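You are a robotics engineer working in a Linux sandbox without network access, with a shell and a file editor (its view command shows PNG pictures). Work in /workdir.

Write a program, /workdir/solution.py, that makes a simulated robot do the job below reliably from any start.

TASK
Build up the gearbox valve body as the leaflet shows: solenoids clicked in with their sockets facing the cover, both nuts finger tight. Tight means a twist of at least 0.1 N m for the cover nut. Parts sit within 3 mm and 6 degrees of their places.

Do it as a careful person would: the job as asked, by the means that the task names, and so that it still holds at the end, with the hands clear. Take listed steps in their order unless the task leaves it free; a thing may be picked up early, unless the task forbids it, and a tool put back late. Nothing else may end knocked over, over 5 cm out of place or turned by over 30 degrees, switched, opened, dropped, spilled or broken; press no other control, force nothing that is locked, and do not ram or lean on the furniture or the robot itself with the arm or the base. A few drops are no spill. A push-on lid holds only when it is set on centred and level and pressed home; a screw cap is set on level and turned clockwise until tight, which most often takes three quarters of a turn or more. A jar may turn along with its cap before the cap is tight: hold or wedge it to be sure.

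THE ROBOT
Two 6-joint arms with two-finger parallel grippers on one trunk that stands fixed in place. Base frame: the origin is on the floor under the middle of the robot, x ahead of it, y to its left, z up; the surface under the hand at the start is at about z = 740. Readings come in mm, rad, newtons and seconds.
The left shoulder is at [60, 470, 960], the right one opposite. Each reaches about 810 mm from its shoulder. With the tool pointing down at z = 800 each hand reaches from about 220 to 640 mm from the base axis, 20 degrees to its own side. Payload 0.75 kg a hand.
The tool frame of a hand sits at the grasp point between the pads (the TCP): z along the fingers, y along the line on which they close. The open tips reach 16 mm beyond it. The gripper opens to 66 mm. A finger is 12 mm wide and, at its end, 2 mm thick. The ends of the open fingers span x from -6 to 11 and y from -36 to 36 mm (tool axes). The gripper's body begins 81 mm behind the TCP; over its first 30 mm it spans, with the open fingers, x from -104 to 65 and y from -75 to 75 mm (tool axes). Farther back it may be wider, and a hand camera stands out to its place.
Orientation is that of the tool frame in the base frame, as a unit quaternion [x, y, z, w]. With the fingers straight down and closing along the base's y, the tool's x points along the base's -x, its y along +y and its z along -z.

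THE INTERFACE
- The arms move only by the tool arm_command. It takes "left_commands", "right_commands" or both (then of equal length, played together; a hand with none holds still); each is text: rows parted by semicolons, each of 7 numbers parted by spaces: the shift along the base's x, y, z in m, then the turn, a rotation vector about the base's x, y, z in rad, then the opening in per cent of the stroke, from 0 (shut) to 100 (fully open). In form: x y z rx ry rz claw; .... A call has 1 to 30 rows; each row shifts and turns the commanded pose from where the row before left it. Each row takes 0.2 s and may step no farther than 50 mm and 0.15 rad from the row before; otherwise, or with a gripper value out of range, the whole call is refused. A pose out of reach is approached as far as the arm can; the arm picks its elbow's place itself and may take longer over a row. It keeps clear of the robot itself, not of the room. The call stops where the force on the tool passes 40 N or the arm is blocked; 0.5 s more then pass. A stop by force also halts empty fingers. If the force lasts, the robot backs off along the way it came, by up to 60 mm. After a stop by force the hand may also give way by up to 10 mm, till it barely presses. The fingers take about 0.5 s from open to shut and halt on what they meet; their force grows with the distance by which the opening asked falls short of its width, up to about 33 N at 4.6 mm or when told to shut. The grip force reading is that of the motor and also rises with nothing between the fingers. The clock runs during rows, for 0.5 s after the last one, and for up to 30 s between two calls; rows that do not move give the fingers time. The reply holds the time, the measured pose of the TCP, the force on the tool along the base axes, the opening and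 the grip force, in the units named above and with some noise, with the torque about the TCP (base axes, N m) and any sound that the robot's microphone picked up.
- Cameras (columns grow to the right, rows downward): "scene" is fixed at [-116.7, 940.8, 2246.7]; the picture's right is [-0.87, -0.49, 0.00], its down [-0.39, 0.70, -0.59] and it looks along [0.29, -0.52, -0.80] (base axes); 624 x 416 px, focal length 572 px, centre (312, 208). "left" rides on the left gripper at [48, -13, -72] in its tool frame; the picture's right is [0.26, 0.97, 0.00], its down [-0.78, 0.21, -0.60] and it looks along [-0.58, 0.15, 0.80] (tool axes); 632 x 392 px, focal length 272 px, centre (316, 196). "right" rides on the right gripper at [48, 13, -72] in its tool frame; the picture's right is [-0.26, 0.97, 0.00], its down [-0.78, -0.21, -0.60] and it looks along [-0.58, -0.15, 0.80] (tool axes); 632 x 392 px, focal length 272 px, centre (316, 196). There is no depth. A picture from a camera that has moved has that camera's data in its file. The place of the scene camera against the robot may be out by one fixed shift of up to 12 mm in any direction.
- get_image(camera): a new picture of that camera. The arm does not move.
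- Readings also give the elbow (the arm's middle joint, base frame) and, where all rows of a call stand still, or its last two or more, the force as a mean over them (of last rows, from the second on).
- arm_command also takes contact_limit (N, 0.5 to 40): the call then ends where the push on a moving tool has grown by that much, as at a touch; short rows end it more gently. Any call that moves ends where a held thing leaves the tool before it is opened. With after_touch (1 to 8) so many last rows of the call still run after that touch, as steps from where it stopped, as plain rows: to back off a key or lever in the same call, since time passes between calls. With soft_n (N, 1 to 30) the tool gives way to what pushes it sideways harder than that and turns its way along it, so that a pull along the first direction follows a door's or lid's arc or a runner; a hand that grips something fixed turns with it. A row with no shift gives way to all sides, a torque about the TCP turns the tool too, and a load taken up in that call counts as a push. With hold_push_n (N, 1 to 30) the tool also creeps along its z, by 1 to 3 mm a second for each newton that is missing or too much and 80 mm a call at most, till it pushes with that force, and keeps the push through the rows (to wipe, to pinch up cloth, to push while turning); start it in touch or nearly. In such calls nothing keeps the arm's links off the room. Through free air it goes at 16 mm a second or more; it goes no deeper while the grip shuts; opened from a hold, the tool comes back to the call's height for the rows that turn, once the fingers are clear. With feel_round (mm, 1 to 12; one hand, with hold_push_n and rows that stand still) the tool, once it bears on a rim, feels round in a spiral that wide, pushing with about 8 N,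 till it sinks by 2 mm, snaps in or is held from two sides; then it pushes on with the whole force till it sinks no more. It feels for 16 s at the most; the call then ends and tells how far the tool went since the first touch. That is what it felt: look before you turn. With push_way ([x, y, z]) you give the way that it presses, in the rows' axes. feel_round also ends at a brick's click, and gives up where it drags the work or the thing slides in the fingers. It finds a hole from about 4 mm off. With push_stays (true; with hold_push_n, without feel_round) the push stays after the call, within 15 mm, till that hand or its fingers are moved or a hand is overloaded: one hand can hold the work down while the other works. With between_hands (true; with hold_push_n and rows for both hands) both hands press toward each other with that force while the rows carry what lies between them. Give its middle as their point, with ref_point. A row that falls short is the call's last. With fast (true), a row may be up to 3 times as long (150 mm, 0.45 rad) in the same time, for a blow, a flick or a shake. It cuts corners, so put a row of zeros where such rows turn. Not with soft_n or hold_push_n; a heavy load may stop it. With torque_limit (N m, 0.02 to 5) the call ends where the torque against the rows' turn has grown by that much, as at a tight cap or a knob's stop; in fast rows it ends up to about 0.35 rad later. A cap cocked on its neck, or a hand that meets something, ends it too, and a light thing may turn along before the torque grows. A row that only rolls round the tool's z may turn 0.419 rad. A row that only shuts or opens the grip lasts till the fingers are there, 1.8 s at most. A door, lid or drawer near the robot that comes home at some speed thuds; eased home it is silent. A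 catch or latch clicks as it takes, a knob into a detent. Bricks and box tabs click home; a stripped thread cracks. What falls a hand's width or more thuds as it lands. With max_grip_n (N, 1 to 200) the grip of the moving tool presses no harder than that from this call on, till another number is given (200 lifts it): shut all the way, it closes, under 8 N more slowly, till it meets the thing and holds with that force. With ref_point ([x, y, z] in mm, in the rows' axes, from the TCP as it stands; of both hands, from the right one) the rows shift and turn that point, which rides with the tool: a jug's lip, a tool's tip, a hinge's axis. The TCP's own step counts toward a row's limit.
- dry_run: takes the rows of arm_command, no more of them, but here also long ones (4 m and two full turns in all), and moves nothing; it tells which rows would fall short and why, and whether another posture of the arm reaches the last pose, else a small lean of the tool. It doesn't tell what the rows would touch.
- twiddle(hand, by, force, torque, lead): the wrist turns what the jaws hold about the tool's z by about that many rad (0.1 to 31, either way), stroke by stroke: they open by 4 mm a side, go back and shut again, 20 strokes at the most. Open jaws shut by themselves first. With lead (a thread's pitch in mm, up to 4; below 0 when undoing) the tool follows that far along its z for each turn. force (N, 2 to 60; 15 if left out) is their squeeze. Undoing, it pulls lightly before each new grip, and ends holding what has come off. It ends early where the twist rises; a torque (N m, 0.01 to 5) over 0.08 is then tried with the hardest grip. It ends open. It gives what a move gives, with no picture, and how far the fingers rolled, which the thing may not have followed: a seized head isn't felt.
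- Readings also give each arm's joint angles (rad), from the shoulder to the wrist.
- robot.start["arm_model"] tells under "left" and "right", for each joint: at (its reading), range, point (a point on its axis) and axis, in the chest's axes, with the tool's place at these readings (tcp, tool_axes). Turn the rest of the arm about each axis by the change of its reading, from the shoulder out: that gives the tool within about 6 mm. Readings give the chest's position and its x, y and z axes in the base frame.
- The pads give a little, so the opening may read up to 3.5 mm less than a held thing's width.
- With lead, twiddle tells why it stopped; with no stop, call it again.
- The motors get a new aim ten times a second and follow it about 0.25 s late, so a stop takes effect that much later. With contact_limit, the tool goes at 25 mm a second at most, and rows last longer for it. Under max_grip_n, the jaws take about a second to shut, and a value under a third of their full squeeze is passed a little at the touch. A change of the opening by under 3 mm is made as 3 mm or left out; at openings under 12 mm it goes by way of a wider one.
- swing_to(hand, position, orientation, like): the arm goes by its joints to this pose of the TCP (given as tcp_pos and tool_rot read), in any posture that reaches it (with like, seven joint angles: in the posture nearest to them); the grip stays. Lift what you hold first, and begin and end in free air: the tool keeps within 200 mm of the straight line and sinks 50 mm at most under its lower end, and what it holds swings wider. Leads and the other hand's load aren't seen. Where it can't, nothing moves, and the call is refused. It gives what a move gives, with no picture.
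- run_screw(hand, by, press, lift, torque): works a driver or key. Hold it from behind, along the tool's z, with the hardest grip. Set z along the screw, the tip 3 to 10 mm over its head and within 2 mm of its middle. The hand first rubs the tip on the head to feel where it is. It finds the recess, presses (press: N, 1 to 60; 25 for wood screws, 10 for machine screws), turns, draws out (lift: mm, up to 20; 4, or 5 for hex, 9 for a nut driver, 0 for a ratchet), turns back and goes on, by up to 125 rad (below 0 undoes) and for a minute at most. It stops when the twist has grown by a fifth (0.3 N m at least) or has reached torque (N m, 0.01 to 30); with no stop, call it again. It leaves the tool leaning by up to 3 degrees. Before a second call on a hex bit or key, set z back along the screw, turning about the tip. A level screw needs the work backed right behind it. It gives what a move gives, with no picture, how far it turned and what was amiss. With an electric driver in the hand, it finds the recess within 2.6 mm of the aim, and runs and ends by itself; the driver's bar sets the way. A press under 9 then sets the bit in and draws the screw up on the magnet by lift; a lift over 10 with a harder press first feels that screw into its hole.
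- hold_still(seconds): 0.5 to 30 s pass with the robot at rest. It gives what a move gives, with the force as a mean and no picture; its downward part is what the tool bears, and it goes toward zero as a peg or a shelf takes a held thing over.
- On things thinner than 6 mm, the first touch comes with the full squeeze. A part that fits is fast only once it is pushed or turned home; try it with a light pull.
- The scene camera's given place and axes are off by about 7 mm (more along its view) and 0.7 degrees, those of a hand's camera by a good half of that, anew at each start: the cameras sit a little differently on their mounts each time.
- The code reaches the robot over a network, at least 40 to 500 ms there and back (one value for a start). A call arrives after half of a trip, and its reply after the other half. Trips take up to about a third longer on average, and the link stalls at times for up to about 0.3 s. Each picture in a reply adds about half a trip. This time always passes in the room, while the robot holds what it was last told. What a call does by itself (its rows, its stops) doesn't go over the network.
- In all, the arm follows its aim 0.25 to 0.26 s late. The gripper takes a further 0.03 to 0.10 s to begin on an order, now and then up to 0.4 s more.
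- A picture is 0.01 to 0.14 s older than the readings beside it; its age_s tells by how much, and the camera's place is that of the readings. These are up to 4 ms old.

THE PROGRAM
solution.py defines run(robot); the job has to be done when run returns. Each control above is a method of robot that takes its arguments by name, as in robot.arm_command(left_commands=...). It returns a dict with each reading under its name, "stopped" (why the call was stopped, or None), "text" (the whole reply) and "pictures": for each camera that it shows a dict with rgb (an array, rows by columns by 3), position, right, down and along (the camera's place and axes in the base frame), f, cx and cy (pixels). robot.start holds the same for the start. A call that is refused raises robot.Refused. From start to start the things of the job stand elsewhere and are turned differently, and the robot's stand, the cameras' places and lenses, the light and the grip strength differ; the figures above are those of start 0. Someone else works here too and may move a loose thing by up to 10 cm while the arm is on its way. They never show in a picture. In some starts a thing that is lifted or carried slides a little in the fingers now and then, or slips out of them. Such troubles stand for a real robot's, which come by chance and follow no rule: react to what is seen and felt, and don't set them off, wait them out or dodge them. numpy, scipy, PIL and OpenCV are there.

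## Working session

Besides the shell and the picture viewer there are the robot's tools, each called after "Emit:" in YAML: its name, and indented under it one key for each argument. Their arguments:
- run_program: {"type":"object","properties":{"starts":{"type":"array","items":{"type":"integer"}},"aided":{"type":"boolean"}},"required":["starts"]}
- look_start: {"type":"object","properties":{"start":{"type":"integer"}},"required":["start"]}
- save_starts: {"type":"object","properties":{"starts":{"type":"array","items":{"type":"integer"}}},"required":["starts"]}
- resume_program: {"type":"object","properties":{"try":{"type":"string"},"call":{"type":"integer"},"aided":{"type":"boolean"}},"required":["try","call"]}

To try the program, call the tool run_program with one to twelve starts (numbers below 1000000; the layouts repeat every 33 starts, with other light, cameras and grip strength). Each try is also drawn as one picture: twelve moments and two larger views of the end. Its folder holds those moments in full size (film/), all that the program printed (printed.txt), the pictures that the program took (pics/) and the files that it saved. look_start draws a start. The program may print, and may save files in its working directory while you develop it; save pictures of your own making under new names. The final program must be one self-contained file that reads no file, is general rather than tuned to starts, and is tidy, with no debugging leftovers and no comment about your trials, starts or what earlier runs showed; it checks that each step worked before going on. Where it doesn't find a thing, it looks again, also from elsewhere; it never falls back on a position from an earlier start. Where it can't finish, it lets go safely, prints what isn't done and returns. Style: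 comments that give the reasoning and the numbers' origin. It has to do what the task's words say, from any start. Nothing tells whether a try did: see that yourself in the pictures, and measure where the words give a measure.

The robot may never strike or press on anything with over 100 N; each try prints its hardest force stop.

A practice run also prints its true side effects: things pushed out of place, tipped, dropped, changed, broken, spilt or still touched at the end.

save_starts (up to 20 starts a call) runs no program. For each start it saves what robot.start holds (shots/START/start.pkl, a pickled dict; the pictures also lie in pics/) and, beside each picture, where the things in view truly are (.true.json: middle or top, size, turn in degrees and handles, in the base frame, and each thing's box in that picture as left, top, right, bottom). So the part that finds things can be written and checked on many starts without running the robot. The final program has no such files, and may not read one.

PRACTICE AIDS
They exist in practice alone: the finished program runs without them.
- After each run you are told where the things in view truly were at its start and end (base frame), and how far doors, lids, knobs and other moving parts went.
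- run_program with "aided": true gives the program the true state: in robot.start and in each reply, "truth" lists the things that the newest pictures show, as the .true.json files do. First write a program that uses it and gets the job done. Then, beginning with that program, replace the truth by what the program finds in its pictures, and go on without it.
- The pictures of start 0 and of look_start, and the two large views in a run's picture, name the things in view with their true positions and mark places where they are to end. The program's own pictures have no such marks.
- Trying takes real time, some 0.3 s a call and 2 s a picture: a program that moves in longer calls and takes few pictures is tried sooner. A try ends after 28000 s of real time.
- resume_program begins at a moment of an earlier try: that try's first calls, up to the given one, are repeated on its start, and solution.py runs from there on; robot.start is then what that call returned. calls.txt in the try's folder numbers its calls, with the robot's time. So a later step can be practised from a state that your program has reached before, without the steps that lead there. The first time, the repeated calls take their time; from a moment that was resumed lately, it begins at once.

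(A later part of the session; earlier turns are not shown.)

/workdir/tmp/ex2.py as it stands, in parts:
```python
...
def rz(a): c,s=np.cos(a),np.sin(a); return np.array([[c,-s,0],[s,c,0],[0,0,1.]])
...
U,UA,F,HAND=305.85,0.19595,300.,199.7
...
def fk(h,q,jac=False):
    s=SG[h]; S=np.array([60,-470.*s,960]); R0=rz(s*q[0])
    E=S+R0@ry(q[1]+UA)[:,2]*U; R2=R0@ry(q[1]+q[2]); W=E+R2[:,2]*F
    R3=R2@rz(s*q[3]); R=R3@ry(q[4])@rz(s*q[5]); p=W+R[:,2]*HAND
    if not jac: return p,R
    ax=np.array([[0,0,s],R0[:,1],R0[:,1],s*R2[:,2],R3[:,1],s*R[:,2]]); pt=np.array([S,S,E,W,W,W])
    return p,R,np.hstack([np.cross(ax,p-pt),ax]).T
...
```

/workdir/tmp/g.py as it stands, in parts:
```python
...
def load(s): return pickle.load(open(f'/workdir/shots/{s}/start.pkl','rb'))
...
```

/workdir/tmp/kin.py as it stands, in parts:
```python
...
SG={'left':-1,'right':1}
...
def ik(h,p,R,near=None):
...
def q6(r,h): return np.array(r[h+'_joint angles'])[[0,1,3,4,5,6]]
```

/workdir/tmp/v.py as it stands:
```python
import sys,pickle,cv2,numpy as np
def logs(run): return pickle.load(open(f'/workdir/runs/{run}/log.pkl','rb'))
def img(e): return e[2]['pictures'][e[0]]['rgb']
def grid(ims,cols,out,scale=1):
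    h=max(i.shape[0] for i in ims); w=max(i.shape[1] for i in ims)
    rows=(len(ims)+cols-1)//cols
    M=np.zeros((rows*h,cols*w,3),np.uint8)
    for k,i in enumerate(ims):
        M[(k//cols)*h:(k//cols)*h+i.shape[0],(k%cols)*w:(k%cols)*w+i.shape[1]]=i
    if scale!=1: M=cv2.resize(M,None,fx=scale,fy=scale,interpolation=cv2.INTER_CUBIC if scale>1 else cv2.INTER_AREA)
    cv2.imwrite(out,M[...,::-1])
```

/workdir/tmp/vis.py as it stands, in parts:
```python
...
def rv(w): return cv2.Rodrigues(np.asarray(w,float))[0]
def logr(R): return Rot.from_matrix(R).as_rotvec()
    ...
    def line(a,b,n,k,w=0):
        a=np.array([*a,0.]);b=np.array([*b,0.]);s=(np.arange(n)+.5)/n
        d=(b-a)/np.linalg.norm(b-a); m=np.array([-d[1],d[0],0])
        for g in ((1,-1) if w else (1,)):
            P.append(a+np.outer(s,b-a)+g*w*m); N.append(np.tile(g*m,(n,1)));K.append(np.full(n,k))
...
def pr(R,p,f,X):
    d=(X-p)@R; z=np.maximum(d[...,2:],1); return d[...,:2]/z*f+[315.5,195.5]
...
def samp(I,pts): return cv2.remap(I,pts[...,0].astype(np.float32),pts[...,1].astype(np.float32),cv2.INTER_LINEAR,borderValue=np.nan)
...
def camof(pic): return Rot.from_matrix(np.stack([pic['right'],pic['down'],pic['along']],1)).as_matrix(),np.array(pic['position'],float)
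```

```bash
cd /workdir/tmp; cat >> v.py <<'EOF'
def plot(panels,out,w=1200,h=150):
    cols=[(0,0,0),(200,80,0),(0,0,220),(0,150,0),(150,0,150),(0,150,200)]
    M=np.full((h*len(panels),w,3),255,np.uint8)
    for k,Y in enumerate(panels):
        Y=np.array(Y,float); Y=Y[:,None] if Y.ndim==1 else Y; lo,hi=np.nanmin(Y),np.nanmax(Y)+1e-9
        for c in range(Y.shape[1]):
            P=np.c_[50+np.arange(len(Y))*(w-60)/max(len(Y)-1,1),k*h+8+(hi-Y[:,c])/(hi-lo)*(h-16)]
            cv2.polylines(M,[(P*16).astype(np.int32)],False,cols[c%6],1,cv2.LINE_AA,4)
        cv2.putText(M,'%.1f'%hi,(0,k*h+14),0,.4,(0,0,0));cv2.putText(M,'%.1f'%lo,(0,k*h+h-6),0,.4,(0,0,0)); cv2.line(M,(0,k*h),(w,k*h),(180,180,180))
    cv2.imwrite(out,M)
EOF
cat > an8.py <<'EOF'
from kin import *; from v import *
h='left'; L=logs('009_start0')
Q=np.array([ik(h,np.array(e[2][h+'_tcp_pos']),Rot.from_quat(e[2][h+'_tool_rot']).as_matrix(),e[3]) for e in L]); C=np.array([e[3] for e in L]); Q2=np.array([q6(e[2],h) for e in L])
plot([(np.c_[C[:,j],Q[:,j],Q2[:,j]]-C[0,j])*1e3 for j in range(6)]+[[e[2]['left_wrist_force'] for e in L]],'a.png')
EOF
python3 an8.py
```

```text
(no output)
```

View /workdir/tmp/a.png

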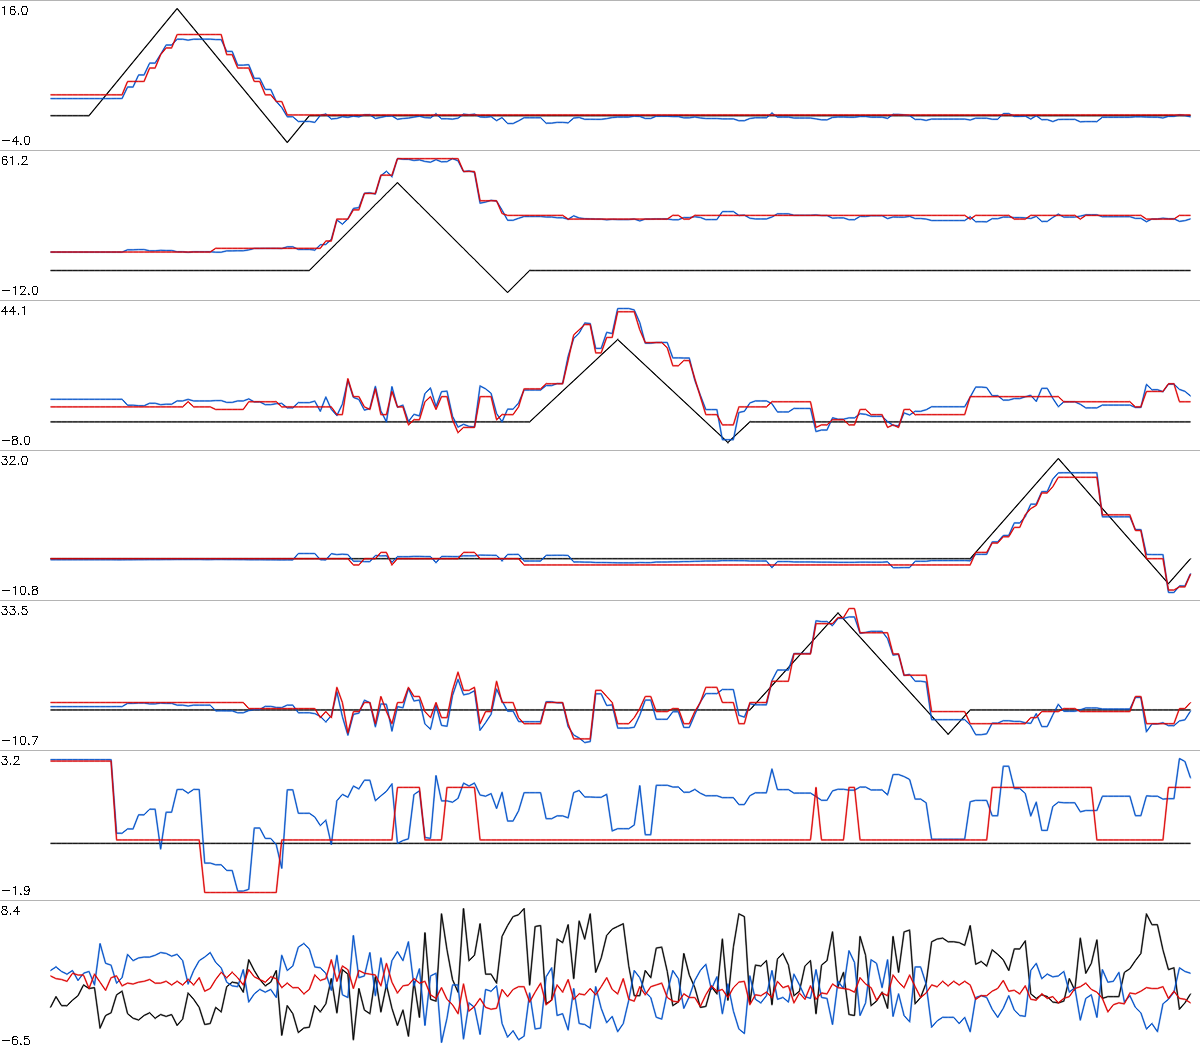

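```bash
cd /workdir/tmp; cat >> an8.py <<'EOF'
np.set_printoptions(suppress=True,linewidth=200,precision=1)
P=np.array([e[2][h+'_tcp_pos'] for e in L]); PC=np.array([fk(h,c)[0] for c in C]); a=rz(-C[0,0])
P=(P-PC[0])@a; PC=(PC-PC[0])@a
W=np.array([fk(h,q)[0]-fk(h,q)[1][:,2]*HAND for q in Q]); WC=np.array([fk(h,q)[0]-fk(h,q)[1][:,2]*HAND for q in C]); W=(W-WC[0])@a; WC=(WC-WC[0])@a
plot([np.c_[PC[:,j],P[:,j]] for j in range(3)]+[np.c_[WC[:,j],W[:,j]] for j in (0,2)]+[1e3*(np.c_[C[:,[1,2,4]].sum(1),Q[:,[1,2,4]].sum(1)]-C[0,[1,2,4]].sum())],'a.png')
print(C[0])
for i in range(46,92): print(i,(C[i]-C[0])[[1,2,4]]*1e3,(Q[i]-C[0])[[1,2,4]]*1e3,(Q2[i]-C[0])[[1,2,4]]*1e3,PC[i],P[i],L[i][2]['left_wrist_force'],L[i][2]['left_moment'],L[i][2]['t'])
EOF
python3 an8.py
```

```text
[ 0.7  0.8  0.9 -0.   1.5 -0.7]
46 [0. 0. 0.] [11.5  7.5 -0.9] [12.1  5.8  0.5] [-0.   0.6  0. ] [-2.3  0.1 -8.6] [-4.9, 4.5, -1.1] [-0.12, -0.11, 0.01] 46.9
47 [0. 0. 0.] [11.5  7.5 -0.9] [12.1  5.8  0.5] [0. 0. 0.] [-2.3  0.1 -8.6] [-4.8, 3.9, -0.6] [-0.09, -0.07, 0.01] 47.9
48 [3. 0. 0.] [11.2  8.1 -1.2] [12.1  5.8  0.5] [-0.2  0.  -1.7] [-2.3  0.2 -8.6] [-2.4, 1.9, 1.0] [0.07, 0.09, 0.02] 49.1
49 [6. 0. 0.] [14.   4.1 -2.1] [12.1  5.8 -2.5] [-0.4  0.  -3.3] [-1.4  0.  -9. ] [-3.1, 1.8, 0.4] [0.01, 0.0, 0.01] 50.1
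50 [9. 0. 0.] [14.3  9.7 -4. ] [16.1  5.8 -0.5] [-0.6  0.  -5. ] [ -2.4  -0.1 -10.8] [-2.2, 1.2, 0.6] [0.05, -0.01, 0.0] 51.1
51 [12.  0.  0.] [17.   4.9 -1.9] [16.1  5.8 -2.5] [-0.8  0.  -6.7] [ -1.9  -0.  -10.9] [0.6, -0.7, 2.7] [0.12, 0.08, -0.01] 52.1
52 [15.  0.  0.] [27.6  2.5  6. ] [28.1  2.8  7.5] [-1.   0.  -8.3] [ -3.6  -0.  -16. ] [-3.2, 3.2, 0.3] [-0.01, 0.03, 0.0] 53.1
53 [18.  0.  0.] [25.3  6.9 -2.2] [28.1  2.8  2.5] [ -1.2   0.  -10. ] [ -2.9  -0.2 -16.1] [1.6, -1.2, 2.0] [0.06, 0.13, 0.02] 54.1
54 [21.  0.  0.] [28.2 16.2 -8.3] [28.1 16.8 -7.5] [ -1.4  -0.  -11.7] [ -4.1  -0.1 -20.4] [1.1, -1.5, 1.6] [0.09, 0.15, -0.01] 55.1
55 [24.  0.  0.] [33.9  9.5 -1.4] [33.1  9.8 -0.5] [ -1.6   0.  -13.3] [ -4.3   0.2 -21.6] [-6.2, 5.4, -0.5] [-0.13, -0.11, 0.01] 56.1
56 [27.  0.  0.] [34.3  8.7 -1.1] [33.1  9.8 -0.5] [ -1.8   0.  -15. ] [ -4.2   0.3 -21.6] [-0.5, 0.7, 1.5] [0.06, 0.11, 0.03] 57.1
57 [30.  0.  0.] [42.2  4.6  3.2] [42.1  5.8  2.5] [ -2.    0.  -16.7] [ -4.8   0.1 -24.7] [-2.9, 0.9, 1.2] [0.03, 0.01, 0.0] 58.1
58 [33.  0.  0.] [42.4  5.2  2.4] [42.1  4.8  2.5] [ -2.3   0.  -18.3] [ -4.8   0.1 -25. ] [-3.3, 3.5, 1.1] [0.06, 0.02, 0.0] 59.0
59 [36.  0.  0.] [41.8 13.8 -5.5] [42.1 12.8 -4.5] [ -2.5   0.  -20. ] [ -5.2   0.  -27.2] [0.8, -1.3, 1.0] [0.13, 0.07, -0.01] 60.0
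60 [39.  0.  0.] [51.8  4.3  2. ] [52.1  2.8  4.5] [ -2.8   0.  -21.6] [ -5.3  -0.  -29.9] [-3.1, 2.9, -0.2] [0.0, -0.02, -0.01] 61.0
61 [42.  0.  0.] [54.2 -0.   1.9] [52.1  2.8 -0.5] [ -3.    0.  -23.3] [ -4.4  -0.1 -30. ] [-0.1, -0.5, 2.3] [0.08, 0.15, 0.03] 62.0
62 [45.  0.  0.] [51.2 13.7 -6.9] [52.1 11.8 -4.5] [ -3.3   0.  -25. ] [ -5.7   0.2 -32.4] [-2.7, 2.6, 0.2] [-0.04, 0.05, 0.04] 63.2
63 [48.  0.  0.] [61.2  5.7  1.1] [61.1  5.8  2.5] [ -3.5   0.  -26.6] [ -6.3   0.2 -35.5] [-4.6, 3.6, -1.0] [-0.03, -0.1, 0.02] 64.2
64 [45.  0.  0.] [60.8  6.5  0.7] [61.1  5.8  2.5] [ -3.3   0.  -25. ] [ -6.4   0.1 -35.5] [-2.9, 2.6, -0.2] [-0.05, -0.07, 0.02] 65.2
65 [42.  0.  0.] [60.7  0.2  7.1] [61.1 -1.2  7.5] [ -3.    0.  -23.3] [ -6.1   0.1 -33.6] [-5.8, 4.7, -0.1] [-0.09, -0.1, 0.0] 66.2
66 [39.  0.  0.] [60.1  2.9  3. ] [61.1  0.8  4.5] [ -2.8   0.  -21.6] [ -5.9  -0.  -34.1] [0.3, -0.2, 0.6] [0.04, 0.04, 0.04] 67.2
67 [36.  0.  0.] [60.4  2.3  3.3] [61.1  0.8  4.5] [ -2.5   0.  -20. ] [ -5.9  -0.1 -34.1] [-3.7, 1.7, 0.1] [-0.04, -0.1, -0.02] 68.2
68 [33.  0.  0.] [59.6 11.1 -4.6] [61.1  7.8 -0.5] [ -2.3   0.  -18.3] [ -6.3   0.  -36.2] [5.7, -4.6, 0.3] [0.05, 0.12, 0.01] 69.2
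69 [30.  0.  0.] [59.2 13.2 -6.3] [61.1  9.8 -2.5] [ -2.    0.  -16.7] [ -6.5   0.  -36.6] [-1.7, 0.9, -1.2] [-0.12, -0.09, 0.04] 70.2
70 [27.  0.  0.] [60.5  5.9  1.5] [61.1  4.8  2.5] [ -1.8   0.  -15. ] [ -6.4   0.1 -35.2] [-1.9, 1.2, -1.6] [-0.15, -0.08, -0.01] 71.2
71 [24.  0.  0.] [59.4 11.8 -5.1] [61.1  9.8 -2.5] [ -1.6   0.  -13.3] [ -6.4   0.1 -36.3] [7.8, -6.5, -0.4] [0.1, 0.1, 0.01] 72.2
72 [21.  0.  0.] [59.5 12.  -5.4] [61.1  9.8 -2.5] [ -1.4  -0.  -11.7] [ -6.4   0.1 -36.4] [3.8, -3.8, -1.7] [-0.03, -0.06, -0.03] 73.2
73 [18.  0.  0.] [61.1  2.2  4.8] [61.1  0.8  6.5] [ -1.2   0.  -10. ] [ -6.2   0.2 -34.4] [0.5, -0.1, -2.3] [-0.06, -0.15, 0.01] 74.1
74 [15.  0.  0.] [59.9 -2.  10.1] [61.1 -4.2 12.5] [-1.   0.  -8.3] [ -6.1   0.1 -32.5] [-0.9, -0.1, -3.3] [-0.07, -0.11, 0.01] 75.1
75 [12.  0.  0.] [54.  -0.9  5. ] [54.1 -2.2  6.5] [-0.8  0.  -6.7] [ -4.8  -0.3 -29.6] [8.4, -6.1, 0.0] [0.07, 0.03, 0.0] 76.1
76 [9. 0. 0.] [54.4 -1.7  5.4] [54.1 -2.2  6.5] [-0.6  0.  -5. ] [ -4.7  -0.2 -29.6] [2.6, -2.1, -3.0] [-0.05, -0.12, 0.0] 77.1
77 [6. 0. 0.] [53.6 -1.9  6.3] [54.1 -2.2  7.5] [-0.4  0.  -3.3] [ -4.8  -0.3 -29.1] [3.2, -2.6, -2.5] [-0.08, -0.1, -0.05] 78.1
78 [3. 0. 0.] [36.8 14.  -6.7] [38.1  9.8 -4.5] [-0.2  0.  -1.7] [ -4.6  -0.1 -24.5] [6.7, -5.6, -1.6] [0.02, 0.12, 0.0] 79.2
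79 [0. 0. 0.] [37.4 12.9 -4.2] [38.1  9.8 -0.5] [0. 0. 0.] [ -4.9  -0.1 -24.5] [1.1, -0.6, -2.6] [-0.09, -0.09, 0.02] 80.2
80 [-3.  0.  0.] [38.3 11.1 -1.4] [38.1  9.8 -0.5] [ 0.2 -0.   1.7] [ -5.1  -0.1 -24.5] [1.1, -0.8, -2.8] [-0.14, -0.12, -0.02] 81.2
81 [-6.  0.  0.] [37.9  3.3  6.9] [38.1  0.8  9.5] [0.3 0.  3.3] [ -4.8   0.2 -21.9] [0.1, -0.2, -2.7] [-0.14, -0.1, 0.0] 82.2
82 [-9.  0.  0.] [33.  0.  3.] [31.1  2.8  2.5] [0.5 0.  5. ] [ -2.9   0.3 -18.3] [5.3, -4.4, -0.6] [-0.02, 0.06, -0.02] 83.2
83 [-12.   0.   0.] [27.5  5.  -0.4] [30.1  2.8  2.5] [0.7 0.  6.7] [ -2.9   0.4 -16.7] [6.5, -5.9, -1.4] [-0.06, -0.01, -0.02] 84.2
84 [-9.  0.  0.] [27.5  5.  -0.4] [30.1  2.8  2.5] [0.5 0.  5. ] [ -2.9   0.4 -16.7] [7.5, -5.2, -0.6] [0.02, 0.09, -0.02] 85.2
85 [-6.  0.  0.] [28.5  7.4 -3.8] [30.1  5.8 -2.5] [0.3 0.  3.3] [ -2.9   0.2 -18. ] [7.7, -6.2, -0.3] [0.04, 0.16, 0.01] 86.2
86 [-3.  0.  0.] [29.5 12.4 -3.9] [30.1 12.8 -4.5] [ 0.2 -0.   1.7] [ -4.2   0.3 -20. ] [8.4, -5.8, -0.3] [0.08, 0.14, 0.0] 87.2
87 [0. 0. 0.] [29.5 12.4 -3.9] [30.1 12.8 -4.5] [0. 0. 0.] [ -4.2   0.3 -20. ] [-0.1, -1.0, -2.0] [-0.1, -0.03, 0.03] 88.2
88 [0. 2. 0.] [29.5 12.4 -3.9] [30.1 12.8 -4.5] [-0.5  0.  -0.6] [ -4.2   0.3 -20. ] [6.4, -5.0, -0.9] [0.07, 0.09, 0.0] 89.4
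89 [0. 4. 0.] [29.5 12.4 -3.9] [30.1 12.8 -4.5] [-0.9  0.  -1.2] [ -4.2   0.3 -20. ] [6.5, -4.9, 0.1] [0.04, 0.14, -0.05] 90.4
90 [0. 6. 0.] [29.2 14.1  2.7] [30.1 14.8  2.5] [-1.4  0.  -1.8] [ -5.9   0.4 -20.3] [-2.2, 0.8, -2.3] [-0.05, -0.13, 0.0] 91.4
91 [0. 8. 0.] [29.2 14.1  2.7] [30.1 14.8  2.5] [-1.8 -0.  -2.4] [ -5.9   0.4 -20.3] [-1.8, 1.8, -1.8] [-0.05, -0.16, 0.02] 92.3
```

View /workdir/tmp/a.png

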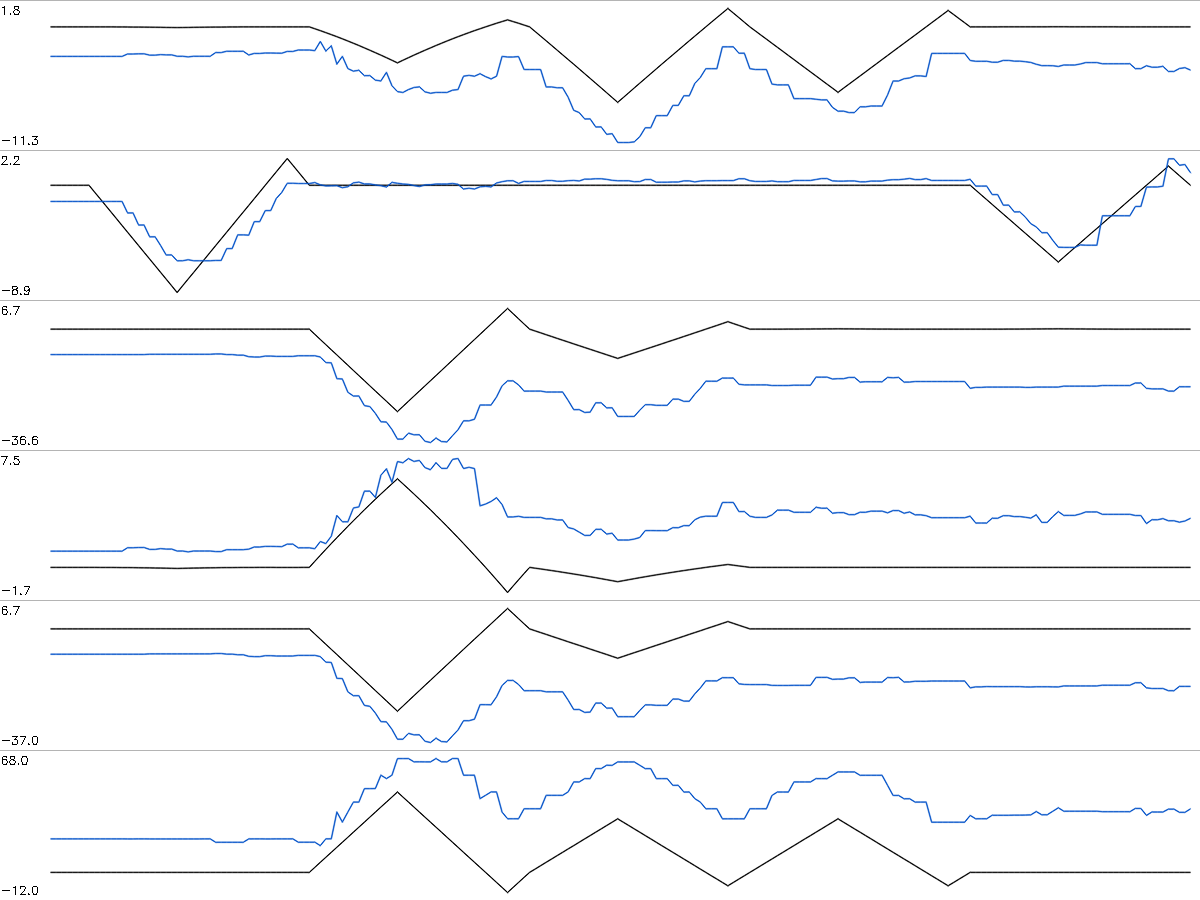

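```bash
cd /workdir/tmp; cat > an9.py <<'EOF'
from kin import *; from v import *
np.set_printoptions(suppress=True,linewidth=200,precision=2)
D=[];X=[];CC=[]
for run in ('008_start0','008_start7','008_start14'):
  for h in ('left','right'):
    L=[e for e in logs(run) if e[0]=='move' and e[1]==h][6:6+96]
    Q=np.array([ik(h,np.array(e[2][h+'_tcp_pos']),Rot.from_quat(e[2][h+'_tool_rot']).as_matrix(),e[3]) for e in L]); C=np.array([e[3] for e in L])
    D.append((C-Q).reshape(6,16,6)[:,6:10]*1e3); CC=C.reshape(6,16,6)[:,0]
    X.append(np.array([(fk(h,q)[0]-fk(h,c)[0])@rz(SG[h]*c[0])*[1,SG[h],1] for q,c in zip(Q,C)]).reshape(6,16,3)[:,6:10])
D=np.array(D); X=np.array(X)
for k in range(6):
    d=D[:,k].reshape(-1,6); x=X[:,k].reshape(-1,3)
    print(CC[k],'mean',d.mean(0),'std',d.std(0),'cart std',x.std(0))
    w,V=np.linalg.eigh(np.cov(d[:,[1,2,4]].T)); print('    ',np.sqrt(w),V[:,2],V[:,1], 'per step',D[:,k,:,2].mean(0))
EOF
python3 an9.py
```

```text
[0.6  0.22 1.84 0.   1.08 0.  ] mean [ -2.4  -27.78   1.28  -2.33  -4.54  -3.55] std [1.38 2.06 2.73 2.86 3.15 2.97] cart std [0.44 0.42 0.35]
     [0.74 1.19 4.54] [-0.43  0.59 -0.68] [-0.49  0.48  0.73] per step [0.64 0.48 2.78 1.24]
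[ 0.28 -0.15  2.39  0.    0.9  -0.52] mean [ -2.59 -16.89   0.99  -1.48  -2.46  -1.05] std [1.73 2.34 1.82 2.48 2.11 4.14] cart std [0.31 0.39 0.4 ]
     [0.64 1.63 3.28] [-0.63  0.54 -0.56] [ 0.73  0.16 -0.67] per step [0.43 1.27 1.35 0.91]
[ 0.66  0.8   0.85  0.    1.48 -0.7 ] mean [ -2.04 -41.18   2.84  -2.11  -4.61  -2.47] std [0.99 2.53 4.59 1.97 3.64 2.79] cart std [0.39 0.5  0.46]
     [0.68 1.26 6.36] [-0.39  0.73 -0.56] [-0.48  0.37  0.8 ] per step [5.78 2.11 0.49 3.  ]
[0.33 0.55 1.32 0.   1.1  0.52] mean [ -1.9  -36.8    1.79  -2.67  -5.11  -1.73] std [1.4  2.03 3.21 2.86 2.93 3.39] cart std [0.46 0.59 0.59]
     [0.9  1.26 4.64] [-0.39  0.69 -0.61] [ 0.68 -0.24 -0.7 ] per step [ 1.94 -0.3   1.74  3.79]
[ 0.62  0.74  1.06 -0.    0.82  0.  ] mean [ -1.65 -39.7   -2.53  -2.77  -2.88  -1.5 ] std [1.32 1.63 3.34 4.59 3.23 3.63] cart std [0.33 0.48 0.63]
     [0.8  1.23 4.81] [-0.28  0.69 -0.66] [-0.63  0.39  0.67] per step [-1.28 -0.98 -3.12 -4.74]
[ 0.44  0.38  1.28 -0.    1.83 -0.  ] mean [ -2.68 -32.07   1.11  -2.42  -1.49  -3.94] std [1.5  2.67 3.29 2.12 2.72 2.82] cart std [0.39 0.41 0.43]
     [0.79 0.95 4.99] [-0.52  0.66 -0.54] [ 0.78  0.13 -0.61] per step [1.23 1.52 0.24 1.47]
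```

```bash
cd /workdir/tmp; cat > an10.py <<'EOF'
from kin import *; from v import *
np.set_printoptions(suppress=True,linewidth=200,precision=2)
rows=[]
for run in ('008_start0','008_start7','008_start14'):
  for h in ('left','right'):
    L=[e for e in logs(run) if e[0]=='move' and e[1]==h][6:6+96]
    for i,e in enumerate(L):
        if i%16 in (6,7,8,9):
            p,R=fk(h,e[3]); pm=np.array(e[2][h+'_tcp_pos']); Rm=Rot.from_quat(e[2][h+'_tool_rot'])
            rows.append((h,i//16,i%16,p,Rot.from_matrix(R),pm-p,(Rm*Rot.from_matrix(R).inv()).as_rotvec()*1e3,run))
for h in ('left','right'):
  for k in (0,2):
    for r in sorted([r for r in rows if r[0]==h and r[1]==k],key=lambda r:r[2]): print(h,k,r[2],r[3],np.round(r[3])-r[3],r[5],r[6])
EOF
python3 an10.py
```

```text
left 0 6 [379.66 252.71 901.22] [ 0.34  0.29 -0.22] [ -3.06   0.29 -10.62] [13.26 31.54  3.67]
left 0 6 [379.66 252.71 901.22] [ 0.34  0.29 -0.22] [ -2.56   0.49 -10.32] [14.7  22.73  1.16]
left 0 6 [379.66 252.71 901.22] [ 0.34  0.29 -0.22] [ -3.36   0.59 -10.82] [16.5  28.45 -0.74]
left 0 7 [379.3  255.41 902.42] [-0.3  -0.41 -0.42] [ -2.8    0.09 -10.72] [18.31 29.99 -0.1 ]
left 0 7 [379.3  255.41 902.42] [-0.3  -0.41 -0.42] [ -3.    -0.01 -10.62] [15.18 26.79  5.6 ]
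left 0 7 [379.3  255.41 902.42] [-0.3  -0.41 -0.42] [ -2.5    1.19 -10.12] [17.1  26.18  1.79]
left 0 8 [378.92 258.11 903.61] [ 0.08 -0.11  0.39] [ -3.02  -0.11 -10.41] [17.68 23.91  1.84]
left 0 8 [378.92 258.11 903.61] [ 0.08 -0.11  0.39] [ -2.72   0.29 -10.01] [18.9  27.72 -0.05]
left 0 8 [378.92 258.11 903.61] [ 0.08 -0.11  0.39] [ -1.92   0.69 -10.31] [17.07 22.    1.83]
left 0 9 [378.51 260.81 904.77] [0.49 0.19 0.23] [ -2.81  -0.11 -10.87] [18.06 27.93  6.34]
left 0 9 [378.51 260.81 904.77] [0.49 0.19 0.23] [-2.91 -0.01 -9.57] [14.97 24.74  2.48]
left 0 9 [378.51 260.81 904.77] [0.49 0.19 0.23] [ -2.01   0.39 -10.17] [16.17 28.54  4.4 ]
left 2 6 [501.09 132.52 902.57] [-0.09  0.48  0.43] [ -4.09   0.48 -22.97] [24.53 35.31  0.34]
left 2 6 [501.09 132.52 902.57] [-0.09  0.48  0.43] [ -3.49   0.18 -22.17] [21.41 37.84  4.7 ]
left 2 6 [501.09 132.52 902.57] [-0.09  0.48  0.43] [ -2.79   1.08 -21.97] [28.61 37.17 -2.46]
left 2 7 [502.15 135.05 905.13] [-0.15 -0.05 -0.13] [ -3.05   0.55 -22.13] [25.75 35.38  2.92]
left 2 7 [502.15 135.05 905.13] [-0.15 -0.05 -0.13] [ -3.35   0.05 -22.33] [22.96 35.08 -1.47]
left 2 7 [502.15 135.05 905.13] [-0.15 -0.05 -0.13] [ -3.35   1.05 -21.73] [24.19 36.64  2.91]
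left 2 8 [503.18 137.61 907.68] [-0.18  0.39  0.32] [ -3.58   0.69 -22.48] [24.19 35.16 -4.49]
left 2 8 [503.18 137.61 907.68] [-0.18  0.39  0.32] [ -3.38   1.49 -21.68] [24.16 35.16 -1.68]
left 2 8 [503.18 137.61 907.68] [-0.18  0.39  0.32] [ -2.48   1.39 -21.38] [28.49 34.19  2.73]
left 2 9 [504.18 140.18 910.23] [-0.18 -0.18 -0.23] [ -3.08   0.12 -22.53] [25.3  35.22 -1.86]
left 2 9 [504.18 140.18 910.23] [-0.18 -0.18 -0.23] [ -3.38  -0.28 -22.33] [24.   33.66  0.93]
left 2 9 [504.18 140.18 910.23] [-0.18 -0.18 -0.23] [ -2.68   1.42 -21.63] [23.75 36.48 -1.88]
right 0 6 [ 379.66 -252.71  901.22] [ 0.34 -0.29 -0.22] [ -2.36   0.41 -10.52] [-12.08  27.74  -1.16]
right 0 6 [ 379.66 -252.71  901.22] [ 0.34 -0.29 -0.22] [-2.36 -0.99 -9.92] [-16.59  22.12  -5.58]
right 0 6 [ 379.66 -252.71  901.22] [ 0.34 -0.29 -0.22] [-2.46  0.41 -9.92] [-17.1   30.36   0.74]
right 0 7 [ 379.3  -255.41  902.42] [-0.3   0.41 -0.42] [ -2.8    0.21 -10.32] [-14.6   24.87   0.13]
right 0 7 [ 379.3  -255.41  902.42] [-0.3   0.41 -0.42] [-2.6  -0.59 -9.92] [-13.99  22.97  -1.77]
right 0 7 [ 379.3  -255.41  902.42] [-0.3   0.41 -0.42] [ -2.7   -0.09 -10.72] [-18.3   30.    -3.71]
right 0 8 [ 378.92 -258.11  903.61] [0.08 0.11 0.39] [ -1.72   0.71 -10.01] [-11.93  25.72  -4.29]
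right 0 8 [ 378.92 -258.11  903.61] [0.08 0.11 0.39] [ -1.82  -0.09 -10.01] [-13.14  29.53  -4.31]
right 0 8 [ 378.92 -258.11  903.61] [0.08 0.11 0.39] [ -2.42   0.61 -10.31] [-17.6   30.23   0.06]
right 0 9 [ 378.51 -260.81  904.77] [ 0.49 -0.19  0.23] [ -2.61   0.21 -10.57] [-9.87 28.47 -2.42]
right 0 9 [ 378.51 -260.81  904.77] [ 0.49 -0.19  0.23] [-2.21 -0.09 -9.77] [-14.97  24.74  -2.48]
right 0 9 [ 378.51 -260.81  904.77] [ 0.49 -0.19  0.23] [ -2.51  -0.19 -10.47] [-19.39  25.42  -2.54]
right 2 6 [ 501.09 -132.52  902.57] [-0.09 -0.48  0.43] [ -3.29  -0.28 -22.57] [-25.47  39.67  -3.15]
right 2 6 [ 501.09 -132.52  902.57] [-0.09 -0.48  0.43] [ -3.39  -0.88 -21.37] [-22.97  36.57  -0.33]
right 2 6 [ 501.09 -132.52  902.57] [-0.09 -0.48  0.43] [ -3.59  -0.48 -22.07] [-24.23  38.12  -0.34]
right 2 7 [ 502.15 -135.05  905.13] [-0.15  0.05 -0.13] [ -3.55  -0.35 -21.93] [-25.73  35.38  -5.73]
right 2 7 [ 502.15 -135.05  905.13] [-0.15  0.05 -0.13] [ -3.75  -0.45 -21.53] [-23.23  32.28  -2.89]
right 2 7 [ 502.15 -135.05  905.13] [-0.15  0.05 -0.13] [ -3.25  -0.25 -21.73] [-26.07  32.58  -0.1 ]
right 2 8 [ 503.18 -137.61  907.68] [-0.18 -0.39  0.32] [ -3.68  -0.39 -21.98] [-24.45  32.34   1.68]
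right 2 8 [ 503.18 -137.61  907.68] [-0.18 -0.39  0.32] [ -2.48   0.11 -21.38] [-21.57  32.04  -3.91]
right 2 8 [ 503.18 -137.61  907.68] [-0.18 -0.39  0.32] [ -3.88  -0.29 -21.78] [-23.83  37.97  -2.69]
right 2 9 [ 504.18 -140.18  910.23] [-0.18  0.18 -0.23] [ -2.78  -0.32 -21.83] [-22.45  34.92  -0.91]
right 2 9 [ 504.18 -140.18  910.23] [-0.18  0.18 -0.23] [ -2.68  -0.42 -20.93] [-20.93  36.19   0.37]
right 2 9 [ 504.18 -140.18  910.23] [-0.18  0.18 -0.23] [ -3.18  -0.82 -21.63] [-26.85  33.95   1.84]
```

```bash
cd /workdir/tmp; python3 -c "
from v import *
L=[e for e in logs('008_start0') if e[0]=='left']
print([e[3]['left_opening'] for e in L])
g=lambda im:(255*(im/255.)**.5).astype(np.uint8)
grid([g(img(e)) for e in L]+[cv2.resize(g(img(L[0]))[90:221,210:421],None,fx=3,fy=3,interpolation=cv2.INTER_CUBIC)],2,'a.png')
"
```

```text
[66.0, 45.9, 29.9, 12.9, 0.0]
```

View /workdir/tmp/a.png

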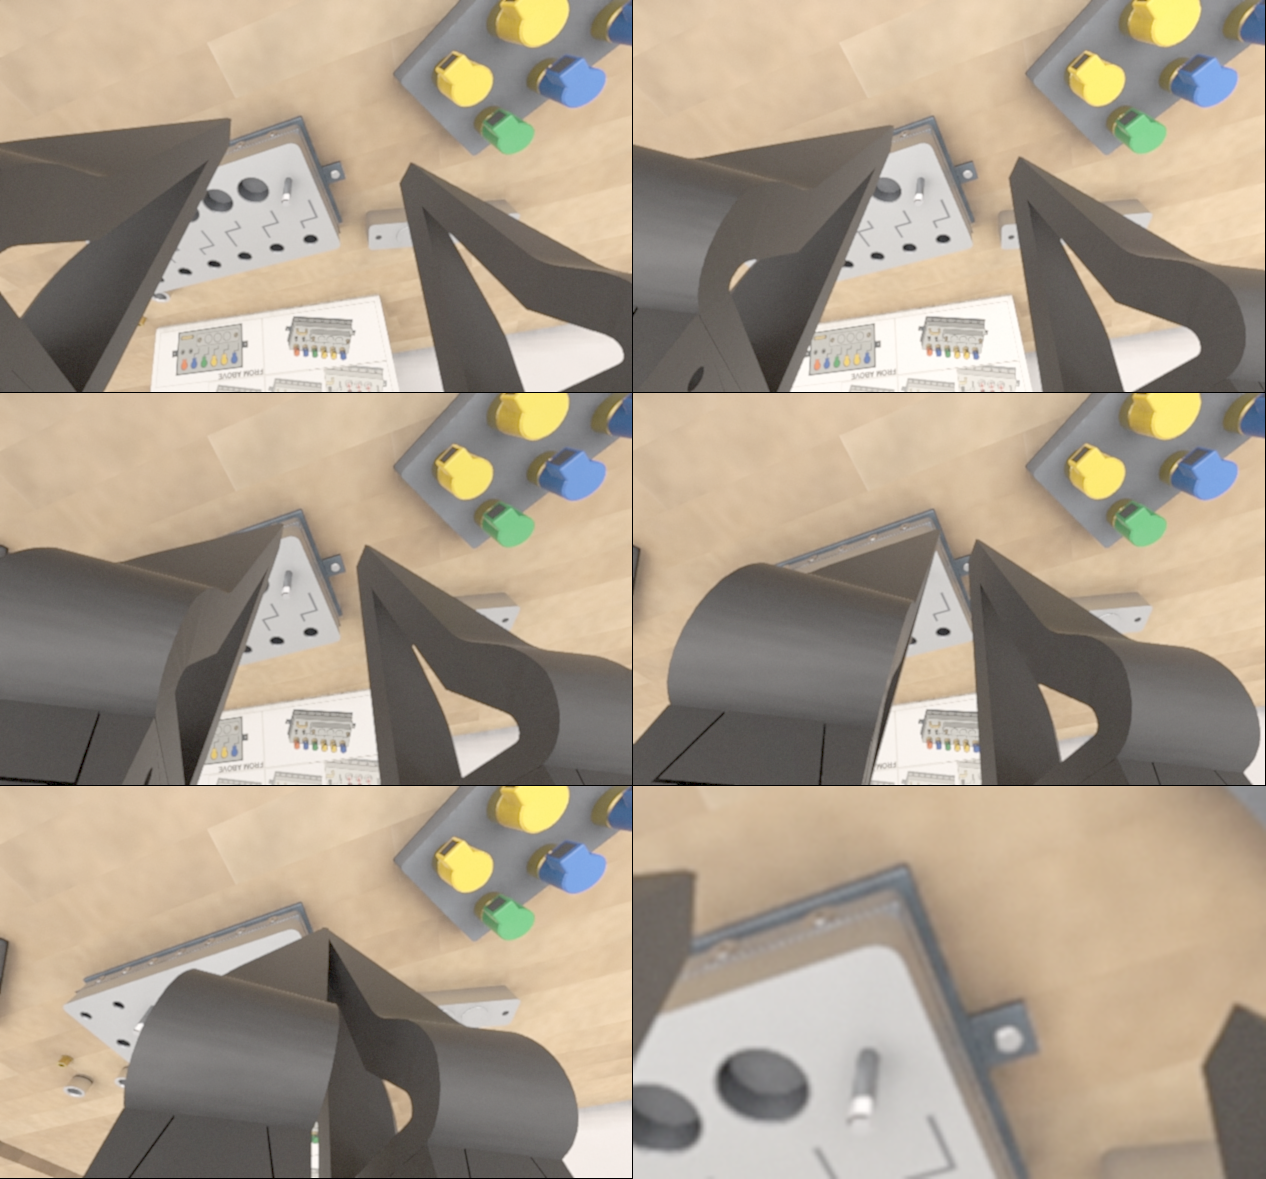

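```bash
cd /workdir/tmp; cat > an11.py <<'EOF'
from vis import *; from g import *; from v import grid
np.set_printoptions(suppress=True,linewidth=200,precision=2)
# picture lines (left camera; the right one is mirrored)
SEG=[((150,127),(224,119)),((230,122),(230,137)),((227,146),(195,200)),((470,207),(416,166)),((409,167),(403,180)),((402,189),(414,245))]
def lines(im):
    I=np.log(cv2.GaussianBlur(im.astype(np.float32).max(2),(0,0),.8)+15); out=[]
    for grp in (SEG[:3],SEG[3:]):
        P=[];N=[]
        for k,(a,b) in enumerate(grp):
            a,b=np.array(a,float),np.array(b,float); d=(b-a)/np.linalg.norm(b-a); n=np.array([d[1],-d[0]])*(1 if grp[0]==SEG[0] else -1)
            P.append(a+np.linspace(0,1,16)[:,None]*(b-a)); N.append(n)
        best=None; g=np.stack(np.meshgrid(np.arange(-25,26),np.arange(-25,26)),-1).reshape(-1,1,2)
        sc=sum(np.minimum(samp(I,p+g+2*n)-samp(I,p+g-2*n),.6).sum(1) for p,n in zip(P,N)); sh=g[sc.argmax()]
        for p,n in zip(P,N):
            s=np.arange(-6,6.01,.25); pr_=np.exp(samp(I,(p+sh)[:,None]+s[None,:,None]*n)); gr=np.maximum(np.gradient(pr_,axis=1),0)**3
            q=p+sh+((gr*s).sum(1)/gr.sum(1))[:,None]*n; l=cv2.fitLine(q.astype(np.float32),cv2.DIST_L1,0,.01,.01).ravel()
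            out.append(np.cross([l[2],l[3],1],[l[2]+l[0],l[3]+l[1],1]))
    return out
res=[];ims=[]
for s in range(33):
    d=load(s)
    for h in ('left','right'):
        p=d['pictures'][h]; im=p['rgb'] if h=='left' else p['rgb'][:,::-1]
        L=lines(np.ascontiguousarray(im)); X=lambda a,b:(lambda c:c[:2]/c[2])(np.cross(a,b))
        C=[X(L[0],L[1]),X(L[1],L[2]),X(L[3],L[4]),X(L[4],L[5])]
        on=lambda l,v:X(l,np.array([0,1,-v])); onx=lambda l,u:X(l,np.array([1,0,-u]))
        C+=[onx(L[0],C[0][0]-70),on(L[2],C[1][1]+55),onx(L[3],C[2][0]+55),on(L[5],C[3][1]+55)]
        R,o=camof(p); Rt=Rot.from_quat(d[h+'_tool_rot']).as_matrix(); Rm=Rt.T@R; om=Rt.T@(o-d[h+'_tcp_pos'])
        if h=='right': M=np.diag([1,-1,1.]); Rm=M@Rm@np.diag([-1,1,1.]); om=M@om
        pts=[]
        for c,y in zip(C,(-33,-33,33,33,-33,-33,33,33)):
            r=Rm@np.r_[(c-[315.5,195.5])/p['f'],1]; pts.append(om+r*(y-om[1])/r[1])
        res.append(np.r_[np.ravel(C),p['f'],om,d[h+'_opening'],np.ravel(pts),logr(Rm)])
res=np.array(res); pickle.dump(res,open('fing.pkl','wb'))
for r in res[:12]: print(r[:8],r[16:21])
for k in (0,1): print(np.median(res[k::2],0)); print(res[k::2].std(0))
EOF
python3 an11.py
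```

```text
[230.58 116.97 229.25 144.31 411.92 158.34 398.71 182.96] [271.8   49.22 -14.03 -71.98  66.  ]
[235.6  119.35 232.47 149.69 399.21 160.01 388.8  180.68] [271.8   48.79 -13.08 -71.8   66.  ]
[240.2  112.94 236.93 142.64 425.78 158.94 411.88 183.43] [271.8   49.24 -13.78 -72.11  66.  ]
[230.48 105.44 228.68 133.74 411.23 151.14 398.49 175.62] [271.8   49.15 -13.32 -73.08  66.  ]
[217.8  114.36 217.02 141.02 397.   153.53 383.07 181.38] [271.8   49.43 -13.89 -71.81  66.  ]
[229.48 108.19 227.48 136.24 407.18 148.34 394.17 174.33] [271.8   49.56 -13.37 -72.84  66.  ]
[230.25 121.78 228.51 149.5  412.92 163.4  399.27 188.97] [271.8   49.14 -13.64 -72.24  66.  ]
[210.51  91.19 210.28 123.78 409.75 142.49 396.05 169.47] [271.8   50.27 -13.58 -72.24  66.  ]
[245.98 117.24 242.29 147.96 433.27 163.99 418.02 188.98] [271.8   49.27 -13.99 -71.81  66.  ]
[232.2  122.37 230.55 149.04 409.04 165.94 397.24 187.98] [271.8   49.52 -13.46 -72.95  66.  ]
[228.91 111.85 226.11 141.21 407.11 158.72 395.72 182.24] [271.8   49.17 -13.78 -72.21  66.1 ]
[224.32 118.76 228.25 140.42 416.1  160.02 401.38 186.84] [271.8   49.22 -13.47 -72.65  66.1 ]
[226.92 114.72 224.12 142.72 410.79 158.94 397.66 184.33 156.92 123.59 194.51 197.72 465.79 202.13 409.06 239.33 271.8   49.22 -13.94 -72.04  66.    12.61 -33.    11.09   2.17 -33.    10.38  10.35
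  33.    17.01  -1.45  33.    16.88  28.06 -33.   -32.95   0.09 -33.   -17.1   18.31  33.   -18.19  -6.63  33.    -8.06  -0.54  -0.42   1.26]
[ 9.66  9.09  9.43 13.05  8.74  8.62  7.73  7.35  9.66 10.92 10.75 13.05  8.74  8.61  8.64  7.35  0.    0.23  0.19  0.2   0.07  8.    0.   15.25  9.65  0.   15.43  3.89  0.    7.17  4.13  0.    6.79
  2.55  0.    3.    8.57  0.    8.84  2.22  0.    3.3   4.16  0.    4.67  0.    0.    0.  ]
[224.85 117.13 223.66 143.65 408.5  160.28 396.05 183.97 154.85 125.32 193.6  198.65 463.5  199.03 407.52 238.97 271.8   49.37 -13.36 -72.73  66.    12.3  -33.    11.29   2.4  -33.    12.01   9.29
  33.    16.28  -1.13  33.    16.11  27.23 -33.   -32.48  -0.08 -33.   -16.27  18.64  33.   -18.54  -6.43  33.    -8.64  -0.54  -0.42   1.26]
[ 9.76  8.37  9.45  8.34  7.31  7.58  6.32  6.01  9.76 10.06 10.93  8.34  7.31  7.26  7.18  6.01  0.    0.35  0.16  0.4   0.07  7.99  0.   15.94  9.8   0.   16.4   4.06  0.    5.24  3.95  0.    5.24
  2.59  0.    3.4   8.57  0.    9.37  2.11  0.    2.74  3.95  0.    3.63  0.    0.    0.  ]
```

```bash
cd /workdir/tmp; cat > an12.py <<'EOF'
from vis import *; import pickle
from scipy.optimize import least_squares
np.set_printoptions(suppress=True,linewidth=200,precision=2)
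res=pickle.load(open('fing.pkl','rb')); C=res[:,:16].reshape(-1,8,2); Rm=rv(np.median(res[:,-3:],0)); om=np.median(res[:,17:20],0); print(Rm.round(4).tolist(),om)
def P(x):
    xa,xb,z,t,sa,sb,so=x
    return np.array([[xa,-33-t,z],[xb,-33,z],[xa,33,z],[xb,33,z],[xa+sa*30,-33-t-so*30,z-30],[xb-sb*30,-33,z-30],[xa+sa*30,33,z-30],[xb-sb*30,33,z-30]])
def r(x,full=False):
    X=P(x[:7]); o=[]
    for c,e in zip(C,x[7:].reshape(-1,6)):
        uv=pr(Rm@rv(e[3:]*.01),om+e[:3],271.8,X); d=c[4:]-c[:4]; n=d[:,::-1]*[1,-1]/np.linalg.norm(d,axis=1,keepdims=True)
        o.append(np.r_[(uv[:4]-c[:4]).ravel(),((uv[4:]-c[:4])*n).sum(1)*.5,e[:3]/2.3*.5,e[3:]/.4*.5])
    return np.array(o) if full else np.ravel(o)
x=least_squares(r,np.r_[10,-1.3,16.3,2,.25,.22,.3,np.zeros(6*len(C))],loss='soft_l1').x
print(x[:7]); o=r(x,True); print(np.median(o,0)); print(np.median(abs(o),0)); E=x[7:].reshape(-1,6); print(E.mean(0),E.std(0),E[::2].mean(0)); print(abs(o[:,:12]).max(1))
EOF
OMP_NUM_THREADS=1 python3 an12.py
```

```text
[[0.2561, -0.776, -0.5763], [0.9666, 0.2056, 0.1528], [-0.0001, -0.5962, 0.8028]] [ 49.25 -13.55 -72.24]
[10.33 -0.32 16.33 -0.16  0.24  0.18  0.28]
[ 0.15 -0.48 -0.64 -0.16 -0.42  0.63 -0.11 -0.04  0.21  1.24  0.55  0.61 -0.11  0.31 -0.02  0.09 -0.43 -0.21]
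[0.24 0.52 0.7  0.5  0.46 0.84 0.17 0.19 0.33 1.24 1.64 0.61 0.44 0.47 0.64 0.62 0.43 0.37]
[ 0.09  1.16 -0.1   0.1  -0.41 -0.24] [2.79 2.69 4.17 0.81 0.33 0.46] [-0.13  1.01  0.38 -0.01 -0.47 -0.27]
[ 1.61  4.83  2.06  1.38  4.23  2.92  2.32 10.65  2.09  3.25  1.16  5.3   6.77  6.93  1.33  1.9   2.74 10.89  1.78  2.42  2.39  3.51  4.15  1.51  3.23  4.21  3.16  2.85  1.67  4.52  6.    3.27  2.68
  9.61  2.03  3.07  2.89  1.68 10.48  4.36  1.71  3.6   8.31  1.44  3.34  3.44  1.14  3.98  3.85  3.6   1.39  3.28  1.67  2.48  5.36  3.27  4.07  1.98  5.27  3.4   1.67  1.96  8.97  2.33 49.36  3.82]
```

```bash
cd /workdir/tmp; python3 -c "
from v import *; from g import *
g=lambda im:(255*(im/255.)**.5).astype(np.uint8)
ims=[]
for s,h in ((1,'right'),(3,'right'),(0,'left')):
    im=load(s)['pictures'][h]['rgb']; im=im if h=='left' else im[:,::-1]
    ims+=[g(im[80:200,130:270]),g(im[130:250,370:510])]
grid(ims,2,'a.png',4)
"
```

```text
(no output)
```

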